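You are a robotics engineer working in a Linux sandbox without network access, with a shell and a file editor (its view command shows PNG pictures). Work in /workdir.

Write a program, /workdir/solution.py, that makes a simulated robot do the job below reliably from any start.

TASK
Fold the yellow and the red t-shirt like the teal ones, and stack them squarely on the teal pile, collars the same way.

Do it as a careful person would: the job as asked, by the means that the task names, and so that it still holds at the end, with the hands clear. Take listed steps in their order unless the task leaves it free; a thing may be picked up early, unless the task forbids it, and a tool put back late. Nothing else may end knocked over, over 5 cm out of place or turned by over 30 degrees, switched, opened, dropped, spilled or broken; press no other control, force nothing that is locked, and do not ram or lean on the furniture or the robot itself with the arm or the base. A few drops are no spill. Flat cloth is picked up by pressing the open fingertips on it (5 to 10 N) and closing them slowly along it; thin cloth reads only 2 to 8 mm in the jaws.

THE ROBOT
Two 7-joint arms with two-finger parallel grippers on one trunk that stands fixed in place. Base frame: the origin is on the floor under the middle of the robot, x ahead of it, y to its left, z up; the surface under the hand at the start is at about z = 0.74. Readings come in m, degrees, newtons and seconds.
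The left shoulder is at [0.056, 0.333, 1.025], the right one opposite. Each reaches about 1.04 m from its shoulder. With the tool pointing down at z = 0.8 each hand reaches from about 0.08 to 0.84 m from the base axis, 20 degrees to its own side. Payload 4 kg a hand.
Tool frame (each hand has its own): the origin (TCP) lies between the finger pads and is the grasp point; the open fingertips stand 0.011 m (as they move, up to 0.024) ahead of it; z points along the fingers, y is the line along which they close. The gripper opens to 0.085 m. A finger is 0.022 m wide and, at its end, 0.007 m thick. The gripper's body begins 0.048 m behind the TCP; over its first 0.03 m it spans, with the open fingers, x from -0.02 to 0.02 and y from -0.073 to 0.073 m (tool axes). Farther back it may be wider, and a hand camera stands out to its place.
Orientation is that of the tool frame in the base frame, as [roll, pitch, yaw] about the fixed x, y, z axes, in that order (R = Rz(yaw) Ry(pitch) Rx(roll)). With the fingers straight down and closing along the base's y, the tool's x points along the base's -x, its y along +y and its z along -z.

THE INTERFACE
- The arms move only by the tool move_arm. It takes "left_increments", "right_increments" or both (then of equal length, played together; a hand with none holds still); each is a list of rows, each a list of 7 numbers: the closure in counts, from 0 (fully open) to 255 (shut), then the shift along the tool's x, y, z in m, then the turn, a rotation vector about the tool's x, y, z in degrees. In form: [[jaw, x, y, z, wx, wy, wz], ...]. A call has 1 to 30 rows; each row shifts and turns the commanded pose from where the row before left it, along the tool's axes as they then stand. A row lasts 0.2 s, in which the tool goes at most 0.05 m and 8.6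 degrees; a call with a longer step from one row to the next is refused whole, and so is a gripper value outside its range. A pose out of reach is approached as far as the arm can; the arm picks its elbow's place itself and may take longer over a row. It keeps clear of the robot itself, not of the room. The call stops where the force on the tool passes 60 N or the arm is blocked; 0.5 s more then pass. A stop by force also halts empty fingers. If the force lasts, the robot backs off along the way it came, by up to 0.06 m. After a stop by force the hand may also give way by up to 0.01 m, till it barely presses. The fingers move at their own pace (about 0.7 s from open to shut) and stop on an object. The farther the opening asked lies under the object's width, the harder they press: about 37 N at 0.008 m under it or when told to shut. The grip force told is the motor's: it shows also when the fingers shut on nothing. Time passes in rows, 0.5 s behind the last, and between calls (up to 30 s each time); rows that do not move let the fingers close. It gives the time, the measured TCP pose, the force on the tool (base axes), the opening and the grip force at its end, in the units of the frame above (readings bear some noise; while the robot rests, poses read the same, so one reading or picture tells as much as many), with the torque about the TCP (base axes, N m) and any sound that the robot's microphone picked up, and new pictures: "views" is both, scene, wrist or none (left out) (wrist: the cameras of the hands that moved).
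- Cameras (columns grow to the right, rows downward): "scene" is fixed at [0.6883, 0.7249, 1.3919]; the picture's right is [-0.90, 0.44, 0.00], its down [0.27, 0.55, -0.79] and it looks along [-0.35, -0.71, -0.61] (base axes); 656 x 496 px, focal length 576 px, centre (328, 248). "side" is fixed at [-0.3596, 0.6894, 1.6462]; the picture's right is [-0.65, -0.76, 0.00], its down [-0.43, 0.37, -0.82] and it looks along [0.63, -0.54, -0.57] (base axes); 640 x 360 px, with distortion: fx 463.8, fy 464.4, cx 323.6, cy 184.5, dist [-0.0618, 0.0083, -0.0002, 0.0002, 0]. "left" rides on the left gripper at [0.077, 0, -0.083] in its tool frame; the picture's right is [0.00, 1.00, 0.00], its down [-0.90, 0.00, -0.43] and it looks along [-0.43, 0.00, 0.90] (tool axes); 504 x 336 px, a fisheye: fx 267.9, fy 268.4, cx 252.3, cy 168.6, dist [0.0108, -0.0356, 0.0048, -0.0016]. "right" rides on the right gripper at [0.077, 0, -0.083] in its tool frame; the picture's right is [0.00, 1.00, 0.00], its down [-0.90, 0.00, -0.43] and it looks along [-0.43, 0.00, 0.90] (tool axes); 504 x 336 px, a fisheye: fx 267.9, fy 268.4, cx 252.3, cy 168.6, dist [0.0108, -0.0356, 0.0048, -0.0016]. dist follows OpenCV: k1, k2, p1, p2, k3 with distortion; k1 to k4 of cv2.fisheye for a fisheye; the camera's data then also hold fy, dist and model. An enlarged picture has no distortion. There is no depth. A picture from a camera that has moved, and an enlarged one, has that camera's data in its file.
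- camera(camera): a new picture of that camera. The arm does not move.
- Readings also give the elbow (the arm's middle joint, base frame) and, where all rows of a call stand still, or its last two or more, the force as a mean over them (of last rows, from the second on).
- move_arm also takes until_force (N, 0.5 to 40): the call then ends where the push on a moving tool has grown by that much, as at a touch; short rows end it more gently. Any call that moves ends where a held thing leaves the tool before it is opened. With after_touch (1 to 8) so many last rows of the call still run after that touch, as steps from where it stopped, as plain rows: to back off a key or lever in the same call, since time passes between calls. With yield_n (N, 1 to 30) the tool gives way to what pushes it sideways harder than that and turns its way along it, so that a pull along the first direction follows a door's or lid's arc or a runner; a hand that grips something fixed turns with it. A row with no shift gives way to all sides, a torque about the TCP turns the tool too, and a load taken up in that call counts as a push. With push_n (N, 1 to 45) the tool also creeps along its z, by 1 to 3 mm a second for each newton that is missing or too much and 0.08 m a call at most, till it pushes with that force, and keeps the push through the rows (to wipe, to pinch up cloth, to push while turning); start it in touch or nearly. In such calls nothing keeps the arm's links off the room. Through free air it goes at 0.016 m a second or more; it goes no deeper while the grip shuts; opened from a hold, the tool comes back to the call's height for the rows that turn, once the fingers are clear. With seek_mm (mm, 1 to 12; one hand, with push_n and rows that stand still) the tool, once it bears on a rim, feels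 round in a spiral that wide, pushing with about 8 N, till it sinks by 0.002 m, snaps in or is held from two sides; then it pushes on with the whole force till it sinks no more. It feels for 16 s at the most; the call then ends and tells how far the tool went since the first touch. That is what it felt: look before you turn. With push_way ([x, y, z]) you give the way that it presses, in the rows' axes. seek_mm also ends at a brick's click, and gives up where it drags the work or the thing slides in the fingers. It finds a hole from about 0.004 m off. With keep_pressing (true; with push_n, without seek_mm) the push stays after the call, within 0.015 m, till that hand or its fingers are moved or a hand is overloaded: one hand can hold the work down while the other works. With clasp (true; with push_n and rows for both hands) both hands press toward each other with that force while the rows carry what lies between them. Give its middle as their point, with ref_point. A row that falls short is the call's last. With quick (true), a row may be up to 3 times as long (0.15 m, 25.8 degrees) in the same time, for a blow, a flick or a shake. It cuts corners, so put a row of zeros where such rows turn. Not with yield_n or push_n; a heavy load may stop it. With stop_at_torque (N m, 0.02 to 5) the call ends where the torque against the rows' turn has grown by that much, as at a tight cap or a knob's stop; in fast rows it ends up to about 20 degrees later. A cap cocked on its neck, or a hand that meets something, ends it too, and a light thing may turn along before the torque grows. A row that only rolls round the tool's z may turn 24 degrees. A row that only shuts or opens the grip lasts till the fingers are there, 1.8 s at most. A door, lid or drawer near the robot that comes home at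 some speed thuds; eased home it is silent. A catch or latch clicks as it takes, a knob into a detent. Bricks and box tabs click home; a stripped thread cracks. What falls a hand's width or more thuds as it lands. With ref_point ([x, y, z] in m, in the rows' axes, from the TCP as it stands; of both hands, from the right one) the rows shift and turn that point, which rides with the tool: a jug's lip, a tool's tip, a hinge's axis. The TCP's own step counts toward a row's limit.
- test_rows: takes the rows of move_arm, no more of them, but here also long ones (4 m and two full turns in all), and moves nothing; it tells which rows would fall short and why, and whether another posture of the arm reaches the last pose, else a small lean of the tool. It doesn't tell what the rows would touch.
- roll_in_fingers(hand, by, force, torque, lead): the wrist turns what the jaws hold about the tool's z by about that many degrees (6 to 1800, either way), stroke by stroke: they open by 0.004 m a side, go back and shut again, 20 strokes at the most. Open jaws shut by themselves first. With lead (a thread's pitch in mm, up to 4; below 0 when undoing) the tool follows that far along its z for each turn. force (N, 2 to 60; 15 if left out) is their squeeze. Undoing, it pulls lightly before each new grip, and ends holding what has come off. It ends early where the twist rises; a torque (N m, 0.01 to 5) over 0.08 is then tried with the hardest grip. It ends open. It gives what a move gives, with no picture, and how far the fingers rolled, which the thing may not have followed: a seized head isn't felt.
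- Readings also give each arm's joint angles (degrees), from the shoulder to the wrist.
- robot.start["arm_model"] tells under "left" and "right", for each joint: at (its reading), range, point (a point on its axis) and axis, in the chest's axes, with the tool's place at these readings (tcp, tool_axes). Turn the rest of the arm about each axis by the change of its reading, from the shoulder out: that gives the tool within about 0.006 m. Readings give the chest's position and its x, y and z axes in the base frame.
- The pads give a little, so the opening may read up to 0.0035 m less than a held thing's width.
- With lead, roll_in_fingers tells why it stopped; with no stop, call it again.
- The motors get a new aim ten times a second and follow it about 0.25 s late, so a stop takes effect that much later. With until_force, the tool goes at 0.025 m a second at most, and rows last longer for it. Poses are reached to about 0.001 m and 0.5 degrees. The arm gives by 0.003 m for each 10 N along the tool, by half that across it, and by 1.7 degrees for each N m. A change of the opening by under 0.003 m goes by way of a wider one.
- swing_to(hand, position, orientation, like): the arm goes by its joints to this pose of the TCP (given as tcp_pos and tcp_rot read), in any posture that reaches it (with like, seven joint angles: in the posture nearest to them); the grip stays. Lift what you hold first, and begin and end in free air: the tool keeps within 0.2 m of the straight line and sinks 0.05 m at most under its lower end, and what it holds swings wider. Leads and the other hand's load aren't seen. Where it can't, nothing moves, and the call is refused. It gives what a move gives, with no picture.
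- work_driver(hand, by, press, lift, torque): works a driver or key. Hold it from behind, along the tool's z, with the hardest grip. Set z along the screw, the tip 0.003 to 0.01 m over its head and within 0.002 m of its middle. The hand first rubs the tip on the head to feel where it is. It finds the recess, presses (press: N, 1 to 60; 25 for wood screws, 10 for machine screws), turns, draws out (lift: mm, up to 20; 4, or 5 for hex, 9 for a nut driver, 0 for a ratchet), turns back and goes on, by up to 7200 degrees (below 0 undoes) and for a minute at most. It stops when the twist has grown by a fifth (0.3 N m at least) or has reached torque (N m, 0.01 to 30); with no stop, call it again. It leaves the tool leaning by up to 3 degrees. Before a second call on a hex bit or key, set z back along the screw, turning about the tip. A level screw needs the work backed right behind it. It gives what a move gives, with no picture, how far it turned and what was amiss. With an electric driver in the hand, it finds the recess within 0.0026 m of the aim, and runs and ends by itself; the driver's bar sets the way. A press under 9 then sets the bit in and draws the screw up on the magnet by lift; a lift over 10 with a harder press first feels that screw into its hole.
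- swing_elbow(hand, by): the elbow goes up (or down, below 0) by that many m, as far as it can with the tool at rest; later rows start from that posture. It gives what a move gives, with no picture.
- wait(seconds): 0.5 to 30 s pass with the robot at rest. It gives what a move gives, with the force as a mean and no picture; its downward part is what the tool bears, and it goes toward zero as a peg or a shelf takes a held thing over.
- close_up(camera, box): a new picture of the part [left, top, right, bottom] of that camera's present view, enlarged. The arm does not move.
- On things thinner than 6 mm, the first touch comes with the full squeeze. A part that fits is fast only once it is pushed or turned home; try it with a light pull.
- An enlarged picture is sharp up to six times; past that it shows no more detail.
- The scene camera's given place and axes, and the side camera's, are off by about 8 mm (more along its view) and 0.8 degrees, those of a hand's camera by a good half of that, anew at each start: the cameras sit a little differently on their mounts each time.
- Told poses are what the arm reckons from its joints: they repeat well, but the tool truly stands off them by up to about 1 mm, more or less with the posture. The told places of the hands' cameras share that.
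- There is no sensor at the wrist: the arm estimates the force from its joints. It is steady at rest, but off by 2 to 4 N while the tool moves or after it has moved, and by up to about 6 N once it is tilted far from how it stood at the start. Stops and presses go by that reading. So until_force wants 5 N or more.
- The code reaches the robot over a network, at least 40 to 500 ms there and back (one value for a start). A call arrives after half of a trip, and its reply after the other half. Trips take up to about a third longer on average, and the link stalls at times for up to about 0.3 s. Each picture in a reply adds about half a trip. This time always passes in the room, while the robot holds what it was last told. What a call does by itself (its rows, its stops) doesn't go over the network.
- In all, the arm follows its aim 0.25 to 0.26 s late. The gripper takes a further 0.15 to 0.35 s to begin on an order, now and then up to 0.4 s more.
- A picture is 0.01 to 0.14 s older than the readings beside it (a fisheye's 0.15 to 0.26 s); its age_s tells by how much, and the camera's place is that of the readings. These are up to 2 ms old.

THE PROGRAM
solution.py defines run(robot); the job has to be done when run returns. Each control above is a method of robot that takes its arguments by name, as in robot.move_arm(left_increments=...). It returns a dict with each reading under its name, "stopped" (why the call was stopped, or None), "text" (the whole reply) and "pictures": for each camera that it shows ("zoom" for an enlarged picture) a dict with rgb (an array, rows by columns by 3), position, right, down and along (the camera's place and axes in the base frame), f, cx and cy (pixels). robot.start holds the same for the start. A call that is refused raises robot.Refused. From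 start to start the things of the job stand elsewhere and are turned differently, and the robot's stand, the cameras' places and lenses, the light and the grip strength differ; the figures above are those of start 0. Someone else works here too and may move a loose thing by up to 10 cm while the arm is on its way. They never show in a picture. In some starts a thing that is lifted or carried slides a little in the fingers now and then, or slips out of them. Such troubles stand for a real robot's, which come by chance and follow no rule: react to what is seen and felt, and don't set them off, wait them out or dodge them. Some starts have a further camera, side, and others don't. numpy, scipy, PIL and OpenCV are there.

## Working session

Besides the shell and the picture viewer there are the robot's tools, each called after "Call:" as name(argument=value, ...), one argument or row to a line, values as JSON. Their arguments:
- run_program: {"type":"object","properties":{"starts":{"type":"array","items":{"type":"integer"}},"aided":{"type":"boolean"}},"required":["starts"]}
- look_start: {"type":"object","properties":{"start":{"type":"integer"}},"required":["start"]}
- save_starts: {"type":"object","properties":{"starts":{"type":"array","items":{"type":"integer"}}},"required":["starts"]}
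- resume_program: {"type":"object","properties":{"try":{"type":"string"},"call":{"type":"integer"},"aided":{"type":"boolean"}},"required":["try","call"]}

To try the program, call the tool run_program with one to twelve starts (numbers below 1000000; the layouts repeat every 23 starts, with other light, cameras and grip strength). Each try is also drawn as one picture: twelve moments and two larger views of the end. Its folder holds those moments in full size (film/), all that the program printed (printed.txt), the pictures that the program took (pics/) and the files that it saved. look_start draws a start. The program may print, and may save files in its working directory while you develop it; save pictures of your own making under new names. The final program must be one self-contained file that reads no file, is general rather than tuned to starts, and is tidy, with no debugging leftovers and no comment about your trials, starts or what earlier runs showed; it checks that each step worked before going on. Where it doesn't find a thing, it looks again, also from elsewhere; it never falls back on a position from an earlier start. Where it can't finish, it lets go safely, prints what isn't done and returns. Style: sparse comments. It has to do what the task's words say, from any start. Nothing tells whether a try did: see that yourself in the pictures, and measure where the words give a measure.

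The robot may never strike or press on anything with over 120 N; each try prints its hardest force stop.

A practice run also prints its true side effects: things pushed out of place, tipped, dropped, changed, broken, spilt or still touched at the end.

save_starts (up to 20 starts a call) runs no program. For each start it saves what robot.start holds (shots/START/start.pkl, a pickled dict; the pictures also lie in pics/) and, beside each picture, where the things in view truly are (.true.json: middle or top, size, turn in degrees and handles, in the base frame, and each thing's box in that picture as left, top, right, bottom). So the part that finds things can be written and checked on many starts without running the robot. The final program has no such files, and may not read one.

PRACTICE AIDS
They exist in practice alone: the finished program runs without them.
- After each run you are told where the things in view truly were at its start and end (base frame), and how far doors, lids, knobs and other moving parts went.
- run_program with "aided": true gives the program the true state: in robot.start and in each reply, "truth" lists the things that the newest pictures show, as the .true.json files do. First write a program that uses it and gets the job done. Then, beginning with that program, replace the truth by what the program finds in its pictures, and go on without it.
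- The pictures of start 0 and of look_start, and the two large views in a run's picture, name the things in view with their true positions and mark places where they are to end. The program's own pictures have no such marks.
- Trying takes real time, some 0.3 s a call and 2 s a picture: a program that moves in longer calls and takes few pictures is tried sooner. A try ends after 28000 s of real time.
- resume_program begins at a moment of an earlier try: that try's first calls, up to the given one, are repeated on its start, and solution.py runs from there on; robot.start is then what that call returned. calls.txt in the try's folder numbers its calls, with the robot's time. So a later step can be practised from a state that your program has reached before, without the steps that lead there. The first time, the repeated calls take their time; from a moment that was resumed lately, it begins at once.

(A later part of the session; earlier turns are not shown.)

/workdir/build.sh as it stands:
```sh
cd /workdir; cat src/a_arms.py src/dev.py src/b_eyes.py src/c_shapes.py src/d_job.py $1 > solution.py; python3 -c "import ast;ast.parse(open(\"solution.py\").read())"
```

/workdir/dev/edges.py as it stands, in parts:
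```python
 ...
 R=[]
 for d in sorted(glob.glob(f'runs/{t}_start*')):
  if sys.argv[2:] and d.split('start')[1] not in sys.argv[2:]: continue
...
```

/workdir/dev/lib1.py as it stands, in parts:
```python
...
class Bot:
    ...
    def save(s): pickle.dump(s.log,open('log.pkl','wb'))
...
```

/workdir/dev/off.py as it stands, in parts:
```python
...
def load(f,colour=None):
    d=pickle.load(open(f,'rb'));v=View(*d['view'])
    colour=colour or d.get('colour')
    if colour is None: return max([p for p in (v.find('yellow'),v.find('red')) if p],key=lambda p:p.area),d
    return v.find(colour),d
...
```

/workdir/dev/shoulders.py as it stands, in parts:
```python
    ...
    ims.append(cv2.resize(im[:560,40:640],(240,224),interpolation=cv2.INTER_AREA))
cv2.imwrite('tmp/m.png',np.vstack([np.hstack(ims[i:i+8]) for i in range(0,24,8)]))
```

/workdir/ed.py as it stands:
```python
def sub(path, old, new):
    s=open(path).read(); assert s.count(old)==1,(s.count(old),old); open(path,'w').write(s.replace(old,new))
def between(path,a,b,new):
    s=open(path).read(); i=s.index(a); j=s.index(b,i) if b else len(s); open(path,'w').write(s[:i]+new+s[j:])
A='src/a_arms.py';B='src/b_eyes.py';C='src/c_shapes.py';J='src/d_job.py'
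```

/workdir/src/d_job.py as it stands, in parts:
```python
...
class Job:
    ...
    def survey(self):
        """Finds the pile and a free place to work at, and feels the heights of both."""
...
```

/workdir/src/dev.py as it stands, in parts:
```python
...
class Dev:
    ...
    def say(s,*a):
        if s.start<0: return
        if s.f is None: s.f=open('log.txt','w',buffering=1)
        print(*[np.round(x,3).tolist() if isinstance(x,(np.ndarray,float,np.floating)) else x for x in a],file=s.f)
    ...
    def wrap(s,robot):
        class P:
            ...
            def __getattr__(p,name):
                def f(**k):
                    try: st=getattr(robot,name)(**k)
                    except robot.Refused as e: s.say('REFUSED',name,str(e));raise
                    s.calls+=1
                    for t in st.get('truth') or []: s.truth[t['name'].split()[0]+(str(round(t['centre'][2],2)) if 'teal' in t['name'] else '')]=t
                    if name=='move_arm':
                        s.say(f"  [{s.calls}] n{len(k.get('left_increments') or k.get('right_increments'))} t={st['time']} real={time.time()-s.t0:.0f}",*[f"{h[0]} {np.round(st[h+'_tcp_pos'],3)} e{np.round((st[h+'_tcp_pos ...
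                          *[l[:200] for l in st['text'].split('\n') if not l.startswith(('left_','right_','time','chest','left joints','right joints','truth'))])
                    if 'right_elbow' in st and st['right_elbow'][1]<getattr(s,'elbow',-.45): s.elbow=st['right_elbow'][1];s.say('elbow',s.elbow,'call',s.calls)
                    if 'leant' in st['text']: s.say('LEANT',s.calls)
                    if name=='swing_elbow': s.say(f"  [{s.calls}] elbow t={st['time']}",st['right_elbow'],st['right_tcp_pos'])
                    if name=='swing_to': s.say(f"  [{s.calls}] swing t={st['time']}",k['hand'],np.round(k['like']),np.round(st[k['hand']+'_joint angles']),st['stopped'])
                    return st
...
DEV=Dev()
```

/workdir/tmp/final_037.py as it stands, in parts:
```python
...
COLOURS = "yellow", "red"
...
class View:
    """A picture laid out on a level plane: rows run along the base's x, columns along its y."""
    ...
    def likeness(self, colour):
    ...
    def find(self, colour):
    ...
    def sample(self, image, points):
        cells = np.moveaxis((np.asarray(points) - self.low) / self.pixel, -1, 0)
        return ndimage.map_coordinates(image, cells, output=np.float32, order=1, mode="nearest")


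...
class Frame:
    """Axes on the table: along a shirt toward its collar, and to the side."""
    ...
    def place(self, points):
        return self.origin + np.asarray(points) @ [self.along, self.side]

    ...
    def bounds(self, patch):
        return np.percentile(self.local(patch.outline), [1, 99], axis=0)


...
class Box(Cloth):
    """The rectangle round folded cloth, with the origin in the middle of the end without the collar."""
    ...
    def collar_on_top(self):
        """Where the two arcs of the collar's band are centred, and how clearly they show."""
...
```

Call:
run_program(
  starts=[93,95,97,99,100,102,105,106,109,110,113,114],
  aided=false,
)

```text
start 93: the program ran to its end; ended at 1216 s after 440 calls; force stops 0; side effects: none; picture: runs/037_start93/film.png
truly, at the start (base frame, m): yellow t-shirt middle [0.526, 0.305, 0.766], its own corners (two of the hem, then the upper outer ends) [[0.541, 0.293, 0.741], [0.526, 0.358, 0.741], [0.515, 0.399, 0.745], [0.568, 0.215, 0.741]], the middle of its top edge [0.559, 0.415, 0.741], 24% lying open; red t-shirt middle [0.749, -0.368, 0.766], its own corners (two of the hem, then the upper outer ends) [[0.765, -0.359, 0.741], [0.7, -0.347, 0.741], [0.658, -0.34, 0.745], [0.848, -0.366, 0.741]], the middle of its top edge [0.661, -0.294, 0.741], 24% lying open; folded teal t-shirt middle [0.435, -0.385, 0.771], turned -89.0 degrees
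truly, at the end (base frame, m): yellow t-shirt middle [0.425, -0.384, 0.792], its own corners (two of the hem, then the upper outer ends) [[0.529, -0.359, 0.785], [0.517, -0.401, 0.79], [0.47, -0.439, 0.792], [0.468, -0.43, 0.799]], the middle of its top edge [0.541, -0.392, 0.783], 26% lying open; red t-shirt middle [0.432, -0.383, 0.813], its own corners (two of the hem, then the upper outer ends) [[0.529, -0.379, 0.796], [0.529, -0.42, 0.796], [0.469, -0.333, 0.812], [0.469, -0.431, 0.813]], the middle of its top edge [0.541, -0.395, 0.79], 26% lying open
Gripping the yellow t-shirt anew: the cloth is not in the fingers.

start 95: the program ran to its end; ended at 1006 s after 355 calls; force stops 0; side effects: none; picture: runs/037_start95/film.png
truly, at the start (base frame, m): yellow t-shirt middle [0.482, 0.319, 0.766], its own corners (two of the hem, then the upper outer ends) [[0.497, 0.307, 0.741], [0.481, 0.372, 0.741], [0.47, 0.413, 0.745], [0.525, 0.229, 0.741]], the middle of its top edge [0.514, 0.429, 0.741], 24% lying open; red t-shirt middle [0.756, -0.397, 0.766], its own corners (two of the hem, then the upper outer ends) [[0.775, -0.398, 0.741], [0.725, -0.353, 0.741], [0.693, -0.326, 0.745], [0.841, -0.446, 0.741]], the middle of its top edge [0.72, -0.288, 0.741], 24% lying open; folded teal t-shirt middle [0.435, -0.385, 0.771], turned -89.0 degrees; folded teal t-shirt middle [0.445, -0.38, 0.75], turned -91.0 degrees
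truly, at the end (base frame, m): yellow t-shirt middle [0.435, -0.38, 0.793], its own corners (two of the hem, then the upper outer ends) [[0.509, -0.322, 0.788], [0.491, -0.44, 0.788], [0.49, -0.316, 0.796], [0.493, -0.348, 0.787]], the middle of its top edge [0.554, -0.379, 0.773], 26% lying open; red t-shirt middle [0.429, -0.38, 0.814], its own corners (two of the hem, then the upper outer ends) [[0.516, -0.337, 0.804], [0.516, -0.433, 0.806], [0.476, -0.326, 0.823], [0.492, -0.323, 0.816]], the middle of its top edge [0.531, -0.395, 0.795], 27% lying open

start 97: the program ran to its end; ended at 865 s after 313 calls; force stops 0; side effects: none; picture: runs/037_start97/film.png
truly, at the start (base frame, m): yellow t-shirt middle [0.535, 0.3, 0.766], its own corners (two of the hem, then the upper outer ends) [[0.552, 0.293, 0.741], [0.52, 0.351, 0.741], [0.499, 0.388, 0.745], [0.599, 0.225, 0.741]], the middle of its top edge [0.537, 0.415, 0.741], 24% lying open; red t-shirt middle [0.747, -0.413, 0.766], its own corners (two of the hem, then the upper outer ends) [[0.765, -0.409, 0.741], [0.706, -0.378, 0.741], [0.668, -0.359, 0.745], [0.841, -0.441, 0.741]], the middle of its top edge [0.686, -0.315, 0.741], 24% lying open; folded teal t-shirt middle [0.435, -0.385, 0.771], turned -89.0 degrees; folded teal t-shirt middle [0.445, -0.381, 0.75], turned -91.0 degrees
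truly, at the end (base frame, m): yellow t-shirt middle [0.422, -0.383, 0.792], its own corners (two of the hem, then the upper outer ends) [[0.522, -0.347, 0.785], [0.525, -0.408, 0.786], [0.469, -0.338, 0.799], [0.462, -0.34, 0.794]], the middle of its top edge [0.539, -0.393, 0.783], 26% lying open; red t-shirt middle [0.431, -0.385, 0.813], its own corners (two of the hem, then the upper outer ends) [[0.541, -0.348, 0.791], [0.537, -0.423, 0.794], [0.478, -0.436, 0.814], [0.471, -0.437, 0.82]], the middle of its top edge [0.535, -0.384, 0.794], 25% lying open

start 99: the program ran to its end; ended at 2463 s after 855 calls; force stops 0; side effects: none; picture: runs/037_start99/film.png
truly, at the start (base frame, m): yellow t-shirt middle [0.394, 0.291, 0.766], its own corners (two of the hem, then the upper outer ends) [[0.413, 0.287, 0.741], [0.371, 0.339, 0.741], [0.344, 0.372, 0.745], [0.47, 0.228, 0.741]], the middle of its top edge [0.378, 0.405, 0.741], 24% lying open; red t-shirt middle [0.64, -0.368, 0.766], its own corners (two of the hem, then the upper outer ends) [[0.658, -0.362, 0.741], [0.595, -0.34, 0.741], [0.554, -0.327, 0.745], [0.738, -0.381, 0.741]], the middle of its top edge [0.565, -0.282, 0.741], 24% lying open; folded teal t-shirt middle [0.335, -0.385, 0.771], turned -89.0 degrees; folded teal t-shirt middle [0.345, -0.381, 0.75], turned -91.0 degrees
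truly, at the end (base frame, m): yellow t-shirt middle [0.331, -0.382, 0.791], its own corners (two of the hem, then the upper outer ends) [[0.419, -0.337, 0.783], [0.422, -0.424, 0.787], [0.359, -0.351, 0.799], [0.393, -0.321, 0.793]], the middle of its top edge [0.453, -0.401, 0.779], 29% lying open; red t-shirt middle [0.334, -0.379, 0.813], its own corners (two of the hem, then the upper outer ends) [[0.418, -0.352, 0.802], [0.418, -0.417, 0.797], [0.383, -0.324, 0.821], [0.384, -0.343, 0.812]], the middle of its top edge [0.439, -0.369, 0.79], 26% lying open
The yellow t-shirt has to be folded anew: its size is off.
The yellow t-shirt has to be folded anew: its size is off.
The red t-shirt has to be folded anew: it lies askew.

start 100: the program ran to its end; ended at 939 s after 335 calls; force stops 0; side effects: none; picture: runs/037_start100/film.png
truly, at the start (base frame, m): yellow t-shirt middle [0.464, 0.406, 0.766], its own corners (two of the hem, then the upper outer ends) [[0.483, 0.406, 0.741], [0.432, 0.449, 0.741], [0.399, 0.475, 0.745], [0.551, 0.36, 0.741]], the middle of its top edge [0.425, 0.514, 0.741], 24% lying open; red t-shirt middle [0.694, -0.265, 0.766], its own corners (two of the hem, then the upper outer ends) [[0.713, -0.262, 0.741], [0.656, -0.227, 0.741], [0.619, -0.206, 0.745], [0.787, -0.299, 0.741]], the middle of its top edge [0.639, -0.163, 0.741], 24% lying open; folded teal t-shirt middle [0.385, -0.335, 0.771], turned -89.0 degrees; folded teal t-shirt middle [0.395, -0.331, 0.75], turned -91.0 degrees
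truly, at the end (base frame, m): yellow t-shirt middle [0.36, -0.33, 0.792], its own corners (two of the hem, then the upper outer ends) [[0.462, -0.314, 0.793], [0.46, -0.362, 0.785], [0.398, -0.281, 0.798], [0.398, -0.29, 0.791]], the middle of its top edge [0.474, -0.321, 0.789], 26% lying open; red t-shirt middle [0.364, -0.336, 0.812], its own corners (two of the hem, then the upper outer ends) [[0.467, -0.275, 0.801], [0.467, -0.329, 0.799], [0.403, -0.395, 0.813], [0.38, -0.375, 0.817]], the middle of its top edge [0.471, -0.312, 0.801], 26% lying open

start 102: the program ran to its end; ended at 1291 s after 474 calls; force stops 0; side effects: none; picture: runs/037_start102/film.png
truly, at the start (base frame, m): yellow t-shirt middle [0.609, 0.334, 0.766], its own corners (two of the hem, then the upper outer ends) [[0.628, 0.33, 0.741], [0.586, 0.383, 0.741], [0.56, 0.415, 0.745], [0.685, 0.271, 0.741]], the middle of its top edge [0.593, 0.448, 0.741], 24% lying open; red t-shirt middle [0.747, -0.377, 0.766], its own corners (two of the hem, then the upper outer ends) [[0.765, -0.374, 0.741], [0.707, -0.341, 0.741], [0.669, -0.322, 0.745], [0.841, -0.406, 0.741]], the middle of its top edge [0.687, -0.278, 0.741], 24% lying open; folded teal t-shirt middle [0.435, -0.385, 0.771], turned -89.0 degrees; folded teal t-shirt middle [0.445, -0.38, 0.75], turned -91.0 degrees
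truly, at the end (base frame, m): yellow t-shirt middle [0.426, -0.381, 0.792], its own corners (two of the hem, then the upper outer ends) [[0.538, -0.36, 0.786], [0.509, -0.411, 0.788], [0.467, -0.339, 0.8], [0.464, -0.335, 0.795]], the middle of its top edge [0.539, -0.369, 0.787], 26% lying open; red t-shirt middle [0.429, -0.383, 0.815], its own corners (two of the hem, then the upper outer ends) [[0.545, -0.354, 0.795], [0.521, -0.439, 0.799], [0.469, -0.34, 0.819], [0.475, -0.359, 0.821]], the middle of its top edge [0.534, -0.383, 0.795], 26% lying open
The red t-shirt has to be folded anew: its collar is out of place.

start 105: the program ran to its end; ended at 823 s after 301 calls; force stops 0; side effects: none; picture: runs/037_start105/film.png
truly, at the start (base frame, m): yellow t-shirt middle [0.515, 0.29, 0.766], its own corners (two of the hem, then the upper outer ends) [[0.534, 0.29, 0.741], [0.483, 0.333, 0.741], [0.451, 0.36, 0.745], [0.602, 0.242, 0.741]], the middle of its top edge [0.477, 0.399, 0.741], 24% lying open; red t-shirt middle [0.628, -0.321, 0.766], its own corners (two of the hem, then the upper outer ends) [[0.647, -0.322, 0.741], [0.599, -0.276, 0.741], [0.568, -0.247, 0.745], [0.712, -0.374, 0.741]], the middle of its top edge [0.597, -0.21, 0.741], 24% lying open; folded teal t-shirt middle [0.335, -0.385, 0.771], turned -89.0 degrees; folded teal t-shirt middle [0.345, -0.381, 0.75], turned -91.0 degrees
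truly, at the end (base frame, m): yellow t-shirt middle [0.319, -0.388, 0.793], its own corners (two of the hem, then the upper outer ends) [[0.432, -0.347, 0.786], [0.404, -0.424, 0.786], [0.341, -0.435, 0.795], [0.383, -0.438, 0.794]], the middle of its top edge [0.435, -0.406, 0.783], 26% lying open; red t-shirt middle [0.328, -0.38, 0.815], its own corners (two of the hem, then the upper outer ends) [[0.429, -0.358, 0.798], [0.427, -0.434, 0.79], [0.37, -0.332, 0.818], [0.378, -0.327, 0.811]], the middle of its top edge [0.435, -0.378, 0.79], 26% lying open

start 106: the program ran to its end; ended at 1193 s after 399 calls; force stops 0; side effects: none; picture: runs/037_start106/film.png
truly, at the start (base frame, m): yellow t-shirt middle [0.452, 0.307, 0.766], its own corners (two of the hem, then the upper outer ends) [[0.471, 0.307, 0.741], [0.42, 0.35, 0.741], [0.387, 0.376, 0.745], [0.539, 0.26, 0.741]], the middle of its top edge [0.413, 0.415, 0.741], 24% lying open; red t-shirt middle [0.643, -0.368, 0.766], its own corners (two of the hem, then the upper outer ends) [[0.661, -0.373, 0.741], [0.621, -0.319, 0.741], [0.595, -0.286, 0.745], [0.717, -0.434, 0.741]], the middle of its top edge [0.63, -0.254, 0.741], 24% lying open; folded teal t-shirt middle [0.335, -0.385, 0.771], turned -89.0 degrees; folded teal t-shirt middle [0.345, -0.381, 0.75], turned -91.0 degrees
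truly, at the end (base frame, m): yellow t-shirt middle [0.329, -0.388, 0.792], its own corners (two of the hem, then the upper outer ends) [[0.428, -0.336, 0.786], [0.439, -0.416, 0.786], [0.341, -0.461, 0.785], [0.372, -0.445, 0.8]], the middle of its top edge [0.443, -0.398, 0.785], 27% lying open; red t-shirt middle [0.337, -0.38, 0.814], its own corners (two of the hem, then the upper outer ends) [[0.439, -0.349, 0.796], [0.427, -0.415, 0.801], [0.385, -0.334, 0.817], [0.385, -0.329, 0.811]], the middle of its top edge [0.444, -0.376, 0.794], 25% lying open

start 109: the program ran to its end; ended at 857 s after 300 calls; force stops 0; side effects: none; picture: runs/037_start109/film.png
truly, at the start (base frame, m): yellow t-shirt middle [0.521, 0.274, 0.766], its own corners (two of the hem, then the upper outer ends) [[0.54, 0.275, 0.741], [0.485, 0.313, 0.741], [0.45, 0.337, 0.745], [0.612, 0.235, 0.741]], the middle of its top edge [0.473, 0.378, 0.741], 24% lying open; red t-shirt middle [0.673, -0.473, 0.766], its own corners (two of the hem, then the upper outer ends) [[0.691, -0.473, 0.741], [0.64, -0.431, 0.741], [0.607, -0.405, 0.745], [0.76, -0.519, 0.741]], the middle of its top edge [0.632, -0.366, 0.741], 24% lying open; folded teal t-shirt middle [0.385, -0.435, 0.771], turned -89.0 degrees; folded teal t-shirt middle [0.395, -0.43, 0.75], turned -91.0 degrees
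truly, at the end (base frame, m): yellow t-shirt middle [0.366, -0.436, 0.792], its own corners (two of the hem, then the upper outer ends) [[0.472, -0.4, 0.786], [0.462, -0.449, 0.786], [0.394, -0.473, 0.79], [0.402, -0.479, 0.798]], the middle of its top edge [0.483, -0.438, 0.783], 25% lying open; red t-shirt middle [0.377, -0.442, 0.815], its own corners (two of the hem, then the upper outer ends) [[0.449, -0.395, 0.8], [0.462, -0.459, 0.796], [0.424, -0.5, 0.81], [0.387, -0.468, 0.825]], the middle of its top edge [0.498, -0.456, 0.783], 27% lying open

start 110: the program ran to its end; ended at 1186 s after 455 calls; force stops 0; side effects: none; picture: runs/037_start110/film.png
truly, at the start (base frame, m): yellow t-shirt middle [0.662, 0.359, 0.766], its own corners (two of the hem, then the upper outer ends) [[0.68, 0.357, 0.741], [0.631, 0.403, 0.741], [0.6, 0.431, 0.745], [0.746, 0.307, 0.741]], the middle of its top edge [0.628, 0.469, 0.741], 24% lying open; red t-shirt middle [0.806, -0.37, 0.766], its own corners (two of the hem, then the upper outer ends) [[0.824, -0.368, 0.741], [0.768, -0.332, 0.741], [0.733, -0.309, 0.745], [0.898, -0.406, 0.741]], the middle of its top edge [0.754, -0.267, 0.741], 24% lying open; folded teal t-shirt middle [0.485, -0.335, 0.771], turned -89.0 degrees; folded teal t-shirt middle [0.495, -0.331, 0.75], turned -91.0 degrees
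truly, at the end (base frame, m): yellow t-shirt middle [0.473, -0.332, 0.792], its own corners (two of the hem, then the upper outer ends) [[0.555, -0.287, 0.783], [0.573, -0.384, 0.786], [0.511, -0.294, 0.802], [0.53, -0.28, 0.801]], the middle of its top edge [0.587, -0.348, 0.783], 27% lying open; red t-shirt middle [0.479, -0.325, 0.813], its own corners (two of the hem, then the upper outer ends) [[0.578, -0.275, 0.798], [0.582, -0.366, 0.799], [0.514, -0.272, 0.828], [0.528, -0.282, 0.819]], the middle of its top edge [0.582, -0.326, 0.791], 26% lying open
The yellow t-shirt has to be folded anew: its size is off, its edges are off the pile's.

start 113: the program ran to its end; ended at 80 s after 27 calls; force stops 0; side effects: none; picture: runs/037_start113/film.png
truly, at the start (base frame, m): yellow t-shirt middle [0.492, 0.321, 0.766], its own corners (two of the hem, then the upper outer ends) [[0.507, 0.31, 0.741], [0.492, 0.375, 0.741], [0.482, 0.416, 0.745], [0.533, 0.232, 0.741]], the middle of its top edge [0.526, 0.431, 0.741], 24% lying open; red t-shirt middle [0.641, -0.371, 0.766], its own corners (two of the hem, then the upper outer ends) [[0.659, -0.364, 0.741], [0.595, -0.344, 0.741], [0.554, -0.333, 0.745], [0.74, -0.38, 0.741]], the middle of its top edge [0.563, -0.287, 0.741], 24% lying open
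truly, at the end (base frame, m): yellow t-shirt middle [0.492, 0.321, 0.766], its own corners (two of the hem, then the upper outer ends) [[0.507, 0.31, 0.741], [0.492, 0.375, 0.741], [0.482, 0.416, 0.745], [0.533, 0.232, 0.741]], the middle of its top edge [0.526, 0.431, 0.741], 24% lying open; red t-shirt middle [0.641, -0.371, 0.766], its own corners (two of the hem, then the upper outer ends) [[0.659, -0.364, 0.741], [0.595, -0.344, 0.741], [0.554, -0.333, 0.745], [0.74, -0.38, 0.741]], the middle of its top edge [0.563, -0.287, 0.741], 24% lying open
The job is not finished: the arm fell short.
The yellow t-shirt is not neatly on the pile: it is not folded.
The red t-shirt is not neatly on the pile: it is not folded.

start 114: the program ran to its end; ended at 1079 s after 333 calls; force stops 0; side effects: none; picture: runs/037_start114/film.png
truly, at the start (base frame, m): yellow t-shirt middle [0.429, 0.25, 0.766], its own corners (two of the hem, then the upper outer ends) [[0.443, 0.237, 0.741], [0.434, 0.304, 0.741], [0.428, 0.345, 0.745], [0.461, 0.157, 0.741]], the middle of its top edge [0.474, 0.356, 0.741], 24% lying open; red t-shirt middle [0.727, -0.398, 0.766], its own corners (two of the hem, then the upper outer ends) [[0.744, -0.389, 0.741], [0.678, -0.377, 0.741], [0.636, -0.369, 0.745], [0.826, -0.397, 0.741]], the middle of its top edge [0.64, -0.323, 0.741], 24% lying open; folded teal t-shirt middle [0.385, -0.435, 0.771], turned -89.0 degrees; folded teal t-shirt middle [0.395, -0.431, 0.75], turned -91.0 degrees
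truly, at the end (base frame, m): yellow t-shirt middle [0.378, -0.438, 0.793], its own corners (two of the hem, then the upper outer ends) [[0.475, -0.39, 0.786], [0.474, -0.459, 0.789], [0.419, -0.487, 0.791], [0.402, -0.474, 0.799]], the middle of its top edge [0.495, -0.459, 0.783], 27% lying open; red t-shirt middle [0.384, -0.432, 0.815], its own corners (two of the hem, then the upper outer ends) [[0.48, -0.404, 0.797], [0.454, -0.502, 0.807], [0.414, -0.386, 0.819], [0.435, -0.383, 0.811]], the middle of its top edge [0.499, -0.439, 0.789], 27% lying open
```

```bash
cd /workdir; cat runs/037_start113/calls.txt; ls runs/037_start113/pics runs/037_start113/film; for f in runs/037_start113/pics/*.json; do echo $f $(head -c 200 $f); done
```

```text
1 8.2 s swing_to
2 15.9 s swing_to
3 19.9 s swing_to
4 20.9 s move_arm
5 21.1 s camera
6 22.0 s move_arm
7 22.1 s camera
8 23.1 s move_arm
9 23.2 s camera
10 27.3 s swing_to
11 33.9 s swing_to
12 34.7 s move_arm
13 34.8 s camera
14 47.4 s swing_to
15 48.3 s move_arm
16 48.4 s camera
17 55.1 s swing_to
18 59.8 s swing_to
19 60.6 s move_arm
20 60.8 s camera
21 74.4 s swing_to
22 75.2 s move_arm
23 75.4 s camera
24 78.7 s move_arm
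25 80.1 s move_arm
runs/037_start113/film:
00_0s.png
01_8s.png
02_16s.png
03_21s.png
04_27s.png
05_34s.png
06_47s.png
07_55s.png
08_61s.png
09_74s.png
10_80s.png
11_80s.png

runs/037_start113/pics:
000_left.json
000_left.png
000_right.json
000_right.png
000_scene.json
000_scene.png
000_side.json
000_side.png
008_right.json
008_right.png
010_right.json
010_right.png
012_right.json
012_right.png
018_left.json
018_left.png
022_left.json
022_left.png
028_right.json
028_right.png
032_right.json
032_right.png
runs/037_start113/pics/000_left.json {"position": [0.3922, 0.3812, 1.1091], "right": [-0.0, 1.0, -0.0023], "down": [0.9008, 0.0011, 0.4341], "along": [0.4341, -0.0021, -0.9008], "f": 267.9, "cx": 252.3, "cy": 168.6, "fy": 268.4, "dist":
runs/037_start113/pics/000_right.json {"position": [0.2966, -0.0413, 1.1443], "right": [0.0004, 1.0, -0.0012], "down": [0.9019, 0.0002, 0.432], "along": [0.432, -0.0013, -0.9019], "f": 267.9, "cx": 252.3, "cy": 168.6, "fy": 268.4, "dist":
runs/037_start113/pics/000_scene.json {"position": [0.1426, 0.6722, 1.4592], "right": [-0.8918, -0.4525, 0.0], "down": [-0.279, 0.5499, -0.7873], "along": [0.3562, -0.7021, -0.6166], "f": 615.4, "cx": 328.0, "cy": 248.0, "age_s": 0.026}
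runs/037_start113/pics/000_side.json {"position": [-0.0512, 1.1453, 2.021], "right": [-0.9016, -0.4325, 0.0], "down": [-0.2862, 0.5967, -0.7497], "along": [0.3243, -0.676, -0.6618], "f": 463.8, "cx": 323.6, "cy": 184.5, "fy": 464.4, "dis
runs/037_start113/pics/008_right.json {"position": [0.4191, -0.0301, 1.3427], "right": [0.0019, -1.0, -0.0005], "down": [-1.0, -0.002, -0.0102], "along": [0.0102, 0.0005, -1.0], "f": 267.9, "cx": 252.3, "cy": 168.6, "fy": 268.4, "dist": [
runs/037_start113/pics/010_right.json {"position": [0.4207, -0.031, 1.3435], "right": [-0.0068, -1.0, -0.0003], "down": [-1.0, 0.0068, -0.0096], "along": [0.0096, 0.0002, -1.0], "f": 267.9, "cx": 252.3, "cy": 168.6, "fy": 268.4, "dist": [
runs/037_start113/pics/012_right.json {"position": [0.4189, -0.0301, 1.3437], "right": [0.0019, -1.0, 0.0073], "down": [-0.9999, -0.002, -0.0141], "along": [0.0141, -0.0072, -0.9999], "f": 267.9, "cx": 252.3, "cy": 168.6, "fy": 268.4, "di
runs/037_start113/pics/018_left.json {"position": [0.4802, 0.3282, 1.2846], "right": [-0.9986, 0.0119, -0.0512], "down": [0.0122, 0.9999, -0.0053], "along": [0.0512, -0.006, -0.9987], "f": 267.9, "cx": 252.3, "cy": 168.6, "fy": 268.4, "d
runs/037_start113/pics/022_left.json {"position": [0.4798, 0.3258, 1.2849], "right": [0.9982, -0.0304, 0.0513], "down": [-0.0305, -0.9996, 0.0009], "along": [0.0513, -0.0025, -0.9987], "f": 267.9, "cx": 252.3, "cy": 168.6, "fy": 268.4, "
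runs/037_start113/pics/028_right.json {"position": [0.3315, -0.3916, 1.2863], "right": [0.9723, -0.2163, 0.0893], "down": [-0.217, -0.9762, -0.0015], "along": [0.0875, -0.0178, -0.9961], "f": 267.9, "cx": 252.3, "cy": 168.6, "fy": 268.4,
runs/037_start113/pics/032_right.json {"position": [0.3366, -0.3899, 1.2846], "right": [-0.9799, 0.1927, -0.0523], "down": [0.1931, 0.9812, -0.0016], "along": [0.051, -0.0117, -0.9986], "f": 267.9, "cx": 252.3, "cy": 168.6, "fy": 268.4, "
```

View /workdir/runs/037_start113/film.png

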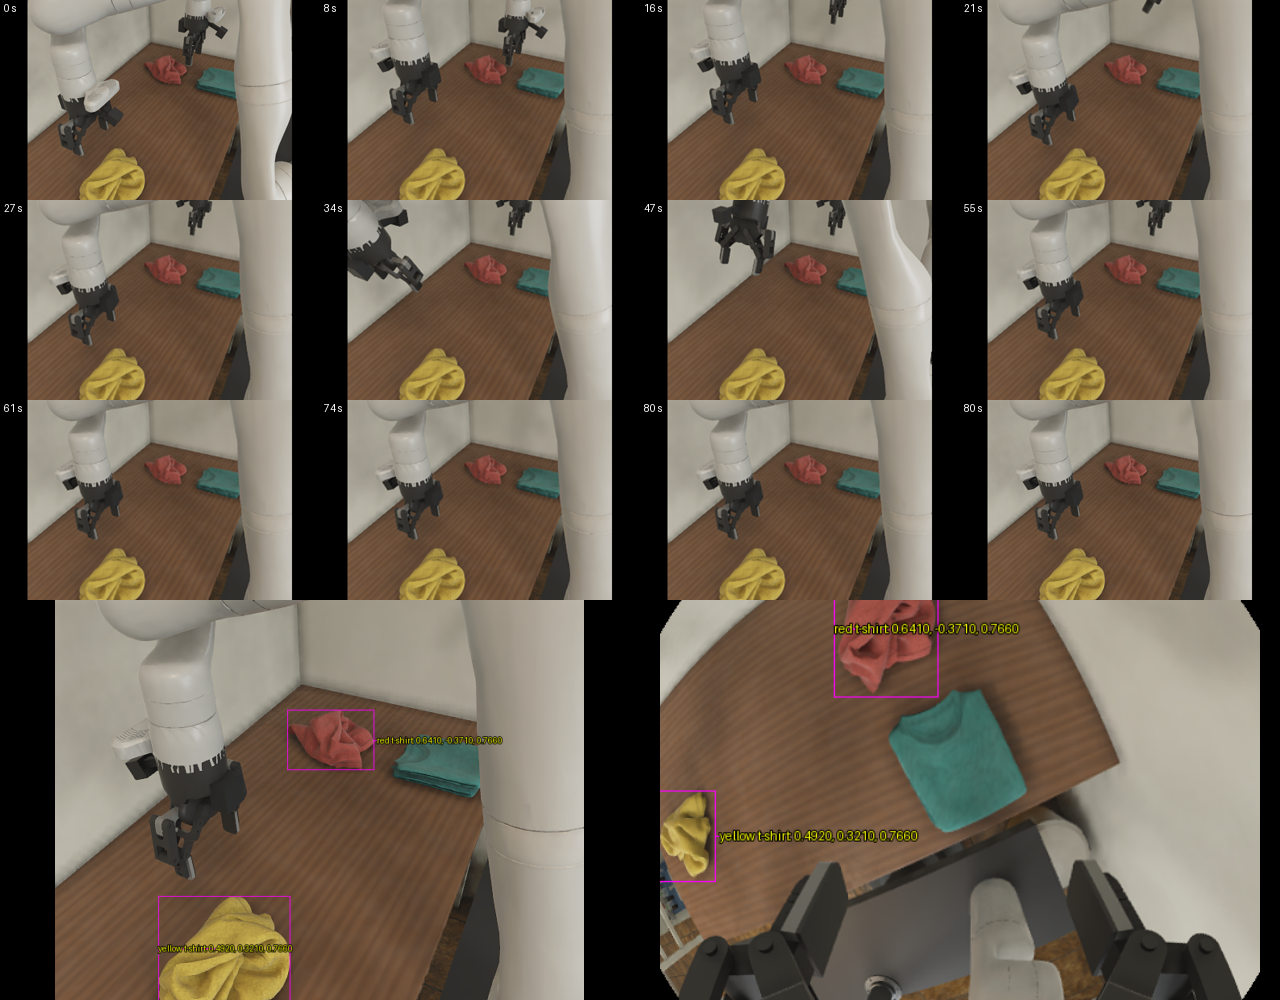

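```bash
cd /workdir && grep -h -B1 -A3 "REFUSED" runs/031_start*/log.txt | cut -c1-230 | head -50; cat > dev/e31.py <<'E'
def run(robot):
    robot=DEV.wrap(robot)
    job=Job(robot)
    try: job.survey()
    except Exception: DEV.say(traceback.format_exc())
E
python3 - <<'E'
from ed import *
sub('src/dev.py',"s.say('REFUSED',name,str(e));raise","s.say('REFUSED',name,str(e),*[np.array(k[q]) for q in ('position','orientation','like') if q in k]);raise")
E
sh build.sh dev/e31.py
```

```text
SHOW v19_lay red call 236 flip False top 0.773
REFUSED swing_to it found no way there; nothing moved
  [237] swing t=720.8 right [6.0, 33.0, -27.0, 105.0, 20.0, 46.0, -66.0] [5.0, 34.0, -28.0, 105.0, 20.0, 46.0, -65.0] None
  [238] swing t=729.6 left [20.0, 26.0, -33.0, 117.0, 21.0, 43.0, -139.0] [23.0, 26.0, -29.0, 117.0, 18.0, 42.0, -137.0] None
  [239] n1 t=731.1 real=2171 l [0.312 0.074 0.86 ] e[0 0 0] w53.6 F[1 1 0] q[  23   26  -29  118   19   41 -137] r [ 0.454 -0.152  0.86 ] e[0 1 0] w52.8 F[-2 -1 -1] q[  5  33 -28 104  20  48 -65]
--
  [90] swing t=278.3 left [9.0, 69.0, -14.0, 22.0, 14.0, 82.0, -14.0] [9.0, 70.0, -12.0, 21.0, 12.0, 82.0, -13.0] None
REFUSED swing_to it found no way there; nothing moved
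REFUSED swing_to it found no way there; nothing moved
  [91] n9 t=282.3 real=702 l [0.797 0.191 0.863] e[0 0 0] w48.1 F[2 1 2] q[  7  70 -21  23  20  81 -15] r [0.443 0.171 0.86 ] e[1 0 0] w48.3 F[-2  0  0] q[ 39  57 -34  57  29  74 -68]
  [92] n12 t=285.5 real=721 l [0.799 0.169 0.767] e[1 0 4] w3.2 F[0 2 6] q[  9  78 -20  22  20  75 -17] r [0.444 0.15  0.766] e[1 1 4] w3.2 F[-2  2  3] q[ 37  62 -32  66  32  60 -71]
pinch 3.2 3.2
--
SHOW v18_lay red call 220 flip False top 0.781
REFUSED swing_to it found no way there; nothing moved
  [221] swing t=643.1 right [9.0, 40.0, -23.0, 90.0, 18.0, 54.0, -72.0] [8.0, 41.0, -23.0, 90.0, 19.0, 53.0, -72.0] None
  [222] swing t=651.0 left [21.0, 35.0, -25.0, 98.0, 18.0, 51.0, -121.0] [21.0, 35.0, -23.0, 97.0, 17.0, 51.0, -119.0] None
  [223] n1 t=652.5 real=2024 l [0.431 0.052 0.86 ] e[-1  0  0] w52.9 F[3 1 2] q[  21   35  -23   98   17   50 -119] r [ 0.529 -0.138  0.86 ] e[0 1 1] w52.9 F[ 0 -2 -2] q[  8  40 -24  89  18  55 -72]
--
  [351] swing t=1044.1 left [12.0, 71.0, -16.0, 21.0, 16.0, 68.0, -15.0] [12.0, 71.0, -14.0, 21.0, 14.0, 68.0, -14.0] None
REFUSED swing_to it found no way there; nothing moved
REFUSED swing_to it found no way there; nothing moved
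  [352] n9 t=1049.4 real=3457 l [0.853 0.125 0.865] e[0 0 0] w51.3 F[1 1 0] q[  8  74 -47  23  48  70 -21] r [0.511 0.144 0.86 ] e[-2  0  0] w48.1 F[ 0  1 -2] q[ 38  59 -25  48  22  77 -60]
  [353] n12 t=1052.5 real=3467 l [0.852 0.103 0.767] e[1 0 4] w2.7 F[2 4 5] q[ 10  82 -48  21  51  64 -23] r [0.51  0.124 0.766] e[-1  2  4] w3.2 F[-1  2  4] q[ 35  63 -25  59  25  62 -62]
pinch 2.7 3.2
--
SHOW v29_lay red call 373 flip False top 0.767
REFUSED swing_to it found no way there; nothing moved
  [374] swing t=1130.7 right [12.0, 32.0, -28.0, 107.0, 20.0, 45.0, -83.0] [12.0, 32.0, -26.0, 107.0, 20.0, 45.0, -81.0] None
  [375] swing t=1135.1 left [37.0, 70.0, -16.0, 21.0, 15.0, 78.0, -50.0] [36.0, 69.0, -14.0, 23.0, 13.0, 76.0, -49.0] None
  [376] n1 t=1136.6 real=3597 l [ 0.661 -0.156  0.866] e[0 1 0] w53.7 F[0 2 1] q[ 36  69 -14  23  13  76 -49] r [ 0.423 -0.119  0.86 ] e[0 0 0] w53.2 F[-1  0 -2] q[ 11  31 -26 107  18  46 -80]
--
  [386] swing t=1175.4 left [8.0, 69.0, -13.0, 22.0, 12.0, 84.0, -13.0] [8.0, 70.0, -10.0, 21.0, 10.0, 84.0, -12.0] None
REFUSED swing_to it found no way there; nothing moved
REFUSED swing_to it found no way there; nothing moved
  [387] n9 t=1179.9 real=3668 l [0.786 0.208 0.862] e[0 0 0] w48.3 F[0 1 1] q[  6  70 -25  22  24  84 -15] r [0.442 0.19  0.862] e[1 2 1] w48.3 F[ 0  0 -1] q[ 41  59 -34  52  30  76 -68]
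  [388] n12 t=1183.1 real=3676 l [0.788 0.188 0.766] e[1 1 4] w2.4 F[2 2 6] q[  8  78 -23  22  23  78 -17] r [0.443 0.17  0.766] e[2 5 4] w2.4 F[-1  2  2] q[ 39  64 -33  62  33  62 -70]
pinch 2.4 2.4
--
  [426] swing t=1309.5 left [13.0, 70.0, -16.0, 22.0, 5.0, 87.0, -88.0] [13.0, 70.0, -14.0, 23.0, 3.0, 86.0, -88.0] None
REFUSED swing_to it found no way there; nothing moved
REFUSED swing_to it found no way there; nothing moved
  [427] n12 t=1313.2 real=3853 l [0.737 0.092 0.862] e[0 0 0] w54.0 F[2 2 1] q[ 13  70 -14  21   3  88 -88] r [ 0.708 -0.016  0.861] e[1 1 0] w54.3 F[ 0  0 -2] q[ 12  68 -43  35  33  77  36]
  [428] n12 t=1316.4 real=3864 l [0.716 0.099 0.77 ] e[ 1 -2  7] w4.3 F[1 0 9] q[ 11  70 -14  39   3  72 -87] r [ 0.686 -0.008  0.768] e[3 1 5] w4.3 F[2 1 5] q[ 10  71 -42  48  36  64  30]
pinch 4.3 4.3
--
SHOW v03_lay yellow call 65 flip False top 0.776
REFUSED swing_to it found no way there; nothing moved
  [66] swing t=177.5 right [14.0, 47.0, -20.0, 75.0, 17.0, 61.0, -68.0] [14.0, 47.0, -19.0, 75.0, 16.0, 60.0, -67.0] None
  [67] swing t=185.4 left [11.0, 35.0, -26.0, 99.0, 18.0, 51.0, -111.0] [11.0, 35.0, -25.0, 98.0, 18.0, 51.0, -109.0] None
```

Call:
run_program(
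  starts=[113],
  aided=true,
)

```text
start 113: the program ran to its end; ended at 79 s after 26 calls; force stops 0; side effects: none; picture: runs/038_start113/film.png
truly, at the start (base frame, m): yellow t-shirt middle [0.492, 0.321, 0.766], its own corners (two of the hem, then the upper outer ends) [[0.507, 0.31, 0.741], [0.492, 0.375, 0.741], [0.482, 0.416, 0.745], [0.533, 0.232, 0.741]], the middle of its top edge [0.526, 0.431, 0.741], 24% lying open; red t-shirt middle [0.641, -0.371, 0.766], its own corners (two of the hem, then the upper outer ends) [[0.659, -0.364, 0.741], [0.595, -0.344, 0.741], [0.554, -0.333, 0.745], [0.74, -0.38, 0.741]], the middle of its top edge [0.563, -0.287, 0.741], 24% lying open
truly, at the end (base frame, m): yellow t-shirt middle [0.492, 0.321, 0.766], its own corners (two of the hem, then the upper outer ends) [[0.507, 0.31, 0.741], [0.492, 0.375, 0.741], [0.482, 0.416, 0.745], [0.533, 0.232, 0.741]], the middle of its top edge [0.526, 0.431, 0.741], 24% lying open; red t-shirt middle [0.641, -0.371, 0.766], its own corners (two of the hem, then the upper outer ends) [[0.659, -0.364, 0.741], [0.595, -0.344, 0.741], [0.554, -0.333, 0.745], [0.74, -0.38, 0.741]], the middle of its top edge [0.563, -0.287, 0.741], 24% lying open
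```

```bash
cd /workdir && cp tmp/final_037.py solution.py; tail -32 runs/038_start113/log.txt | cut -c1-420
```

```text
elbow -0.541 call 18
  [18] swing t=59.8 right [44.0, 9.0, -79.0, -89.0, -31.0, -107.0, -49.0] [66.0, -33.0, 65.0, 90.0, 7.0, 94.0, 77.0] None
  [19] n1 t=60.7 real=97 l [0.47 0.33 1.03] e[ 0  0 -1] w85.3 F[ 0 -1  1] q[-3 15 -3 92  0 73  0] r [ 0.334 -0.426  1.178] e[0 0 0] w85.3 F[0 0 0] q[ 66 -33  65  90   7  94  77]
  [21] swing t=74.4 right [-61.0, 7.0, 90.0, -88.0, 29.0, -106.0, 53.0] [-118.0, -55.0, -44.0, 87.0, 150.0, -107.0, 142.0] None
  [22] n1 t=75.3 real=122 l [0.47  0.33  1.031] e[0 0 0] w85.3 F[1 0 1] q[-2 15 -3 92  1 73 -1] r [ 0.349 -0.358  1.176] e[0 0 0] w85.3 F[ 1 -1 -1] q[-118  -55  -45   86  151 -107  141]
calib right [0.003, 0.0]
REFUSED swing_to it found no way there; nothing moved [0.26, -0.387, 1.235] [-177.544, -16.799, -0.363] [-41.207, -23.224, -3.944, 90.483, -13.796, 100.278, 33.464]
REFUSED swing_to it found no way there; nothing moved [0.26, -0.387, 1.235] [-177.544, -16.799, -0.363] [-41.207, -23.224, -3.944, 90.483, -13.796, 100.278, 33.464]
  [24] n14 t=78.8 real=130 l [0.47 0.33 1.03] e[ 0  0 -1] w85.3 F[-1 -1  1] q[-3 15 -3 92  1 73  0] r [ 0.282 -0.378  1.22 ] e[ 22   8 -15] w85.3 F[-1  0 -2] q[-31 -24 -10  94 175 -92 175] right hand out of reach, approached as far as the arm can: row 11 (row 11: joint 5, 7 at its end (1 is at the shoulder); short by 0.004 m and 4.0 degrees)
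Traceback (most recent call last):
  File "solution.py", line 1187, in run
    try: job.survey()
         ~~~~~~~~~~^^
  File "solution.py", line 696, in survey
    self.pile = Box(eyes.look("teal", teal.low, teal.high, height=self.edge_height))
                    ~~~~~~~~~^^^^^^^^^^^^^^^^^^^^^^^^^^^^^^^^^^^^^^^^^^^^^^^^^^^^^^
  File "solution.py", line 480, in look
    patch = self.close_view(hand, low, high, height).find(colour)
            ~~~~~~~~~~~~~~~^^^^^^^^^^^^^^^^^^^^^^^^^
  File "solution.py", line 469, in close_view
    self.hover(hand, np.array([low[0] + 0.07, y]))
    ~~~~~~~~~~^^^^^^^^^^^^^^^^^^^^^^^^^^^^^^^^^^^^
  File "solution.py", line 430, in hover
    self.arms.travel({hand: goal})
    ~~~~~~~~~~~~~~~~^^^^^^^^^^^^^^
  File "solution.py", line 227, in travel
    self.move(goals)
    ~~~~~~~~~^^^^^^^
  File "solution.py", line 195, in move
    raise Mishap(str(trouble)) from None
<run_path>.Mishap: the arm fell short
```

```bash
cd /workdir && cat > dev/judge.py <<'E'
# measures the pile pictures of a run of the clean file; usage judge.py TRY [all]
import glob,sys,json,os,re
exec(open('tmp/final_037.py').read())
from PIL import Image
t=sys.argv[1];every=len(sys.argv)>2;rows=[];I=lambda x:(np.array(x)*1000).round().astype(int).ravel().tolist()
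for d in sorted(glob.glob(f'runs/{t}_start*'),key=lambda d:int(d.split('start')[1])):
    s=d.split('start')[1]
    if every and s not in sys.argv[2:]: continue
    seq=[];pile=None;tint=None
    for f in sorted(glob.glob(d+'/pics/*_zoom.json'),key=lambda f:int(os.path.basename(f).split('_')[0])):
        p=json.load(open(f));x,y=p['position'][:2]
        if y>-.3 or x>.55: continue
        p['rgb']=np.array(Image.open(f[:-4]+'png').convert('RGB'))
        V=lambda h:View(p,(x-.17,y-.34),(x+.45,y+.34),.74+h,tint)
        v=V(.028);tint=v.table_tint if tint is None else tint
        c=np.array([x+.03,y]);g=c+np.mgrid[-.05:.06:.02,-.06:.061:.02].reshape(2,-1).T
        col=max(('teal',*COLOURS),key=lambda k:np.mean(v.sample(v.likeness(k),g)>.5))
        if col=='teal':
            pile=Box(v.find('teal'),0);F=Frame(pile.centre,pile.angle);B=F.bounds(pile.patch);first=None;continue
        if pile is None: continue
        first=first or col
        v=V(.048 if col==first else .064);q=v.find(col)
        if q is None: continue
        b=Box(q,pile.angle);W=v.find(('teal',first,col))
        if abs(y-F.origin[1])>.08: w=Box(W,pile.angle);F=Frame(w.centre,w.angle)
        cl,k=b.collar_on_top()
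        txt=f"{s} {os.path.basename(f)[:-10]} {col} size-teal {I(np.diff(F.bounds(q)-B,axis=0))} edges {I(F.bounds(q)-B)} whole {I(F.bounds(W)-B)} over {I(b.overhang)} turn {b.angle-F.angle:.1f} collar {I(cl-[b.length,0])} {k:.2f}"
        im=v.rgb.copy();px=lambda p:tuple(int(round(a)) for a in ((p-v.low)/v.pixel)[::-1])
        cv2.polylines(im,[np.array([px(F.place((B[i,0],B[j,1]))) for i,j in ((0,0),(0,1),(1,1),(1,0))])],True,(255,255,255),1,cv2.LINE_AA)
        u,r=px(F.origin);im=np.pad(im,((50,50),(50,50),(0,0)))[r-100:r+200,u-85:u+185].copy()
        cv2.putText(im,f"{s}/{os.path.basename(f)[:-10]}",(3,14),0,.5,(255,255,255),1,cv2.LINE_AA);seq.append((col,txt,im))
    if not every: seq=[[e for e in seq if e[0]==c][-1] for c in COLOURS if any(e[0]==c for e in seq)]
    for e in seq: print(e[1]);rows.append(e[2])
while len(rows)%6: rows.append(rows[0]*0)
Image.fromarray(np.vstack([np.hstack(rows[i:i+6]) for i in range(0,len(rows),6)])).save('tmp/m.png')
E
python3 dev/judge.py 037
```

```text
93 455 yellow size-teal [11, 5] edges [-3, -1, 8, 3] whole [-3, -1, 8, 3] over [6] turn -2.4 collar [-12, -8] 0.59
93 494 red size-teal [2, 9] edges [5, -6, 7, 3] whole [0, -6, 7, 3] over [6] turn -4.5 collar [-8, 0] 0.67
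95 367 yellow size-teal [8, 2] edges [2, 1, 11, 2] whole [2, 1, 11, 2] over [4] turn 3.3 collar [6, -8] 0.48
95 407 red size-teal [1, 16] edges [-2, -10, -2, 6] whole [-2, -10, 5, 6] over [5] turn -1.4 collar [6, -16] 0.48
97 323 yellow size-teal [6, 6] edges [-5, -8, 1, -2] whole [-5, -8, 1, -2] over [7] turn -2.9 collar [-6, 0] 0.57
97 362 red size-teal [-4, 3] edges [5, 3, 0, 6] whole [-4, -4, 0, 6] over [6] turn 0.1 collar [-12, -2] 0.69
99 884 yellow size-teal [19, 16] edges [-1, -15, 18, 2] whole [-1, -15, 18, 2] over [6] turn -4.4 collar [-12, -10] 0.68
99 923 red size-teal [8, 3] edges [4, 3, 12, 6] whole [2, -12, 12, 6] over [3] turn 1.9 collar [4, 6] 0.59
100 346 yellow size-teal [1, -2] edges [-15, 4, -13, 2] whole [-15, 4, -6, 2] over [7] turn -1.8 collar [-10, 14] 0.76
100 385 red size-teal [7, 8] edges [-15, 2, -8, 10] whole [-15, 2, -8, 10] over [6] turn 4.6 collar [-16, 6] 0.74
102 491 yellow size-teal [3, 3] edges [1, -3, 4, 0] whole [1, -3, 4, 0] over [6] turn -0.0 collar [-12, 14] 0.72
102 530 red size-teal [-1, 8] edges [4, -9, 3, -1] whole [4, -9, 2, -1] over [6] turn -4.4 collar [-4, 12] 0.60
105 309 yellow size-teal [10, -7] edges [-8, 4, 2, -3] whole [-8, 4, 2, -3] over [6] turn -1.5 collar [-10, -20] 0.52
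105 349 red size-teal [2, 12] edges [0, -7, 2, 6] whole [-7, -7, 1, 6] over [8] turn -1.1 collar [-10, 4] 0.45
106 414 yellow size-teal [7, 10] edges [0, -10, 7, 0] whole [0, -10, 7, 0] over [8] turn -4.2 collar [-8, -10] 0.76
106 454 red size-teal [-7, 3] edges [9, 0, 2, 3] whole [3, -8, 3, 3] over [7] turn -0.2 collar [8, 6] 0.50
109 307 yellow size-teal [7, 2] edges [-12, -3, -4, 0] whole [-12, -3, -4, 0] over [8] turn -0.4 collar [-12, -6] 0.66
109 349 red size-teal [4, 5] edges [4, -8, 9, -3] whole [-11, -8, 8, -3] over [8] turn 0.4 collar [-8, -18] 0.49
110 471 yellow size-teal [11, 12] edges [-6, -12, 5, 1] whole [-6, -12, 5, 1] over [7] turn -3.0 collar [-12, -2] 0.59
110 510 red size-teal [-2, 4] edges [2, 7, 0, 11] whole [-3, -8, 3, 10] over [8] turn 2.9 collar [-4, -6] 0.46
114 345 yellow size-teal [9, 4] edges [0, -10, 9, -6] whole [0, -10, 9, -4] over [7] turn -3.1 collar [-6, -22] 0.64
114 385 red size-teal [19, 1] edges [-3, -3, 16, -2] whole [-3, -3, 16, -2] over [6] turn -4.8 collar [-4, 0] 0.57
```

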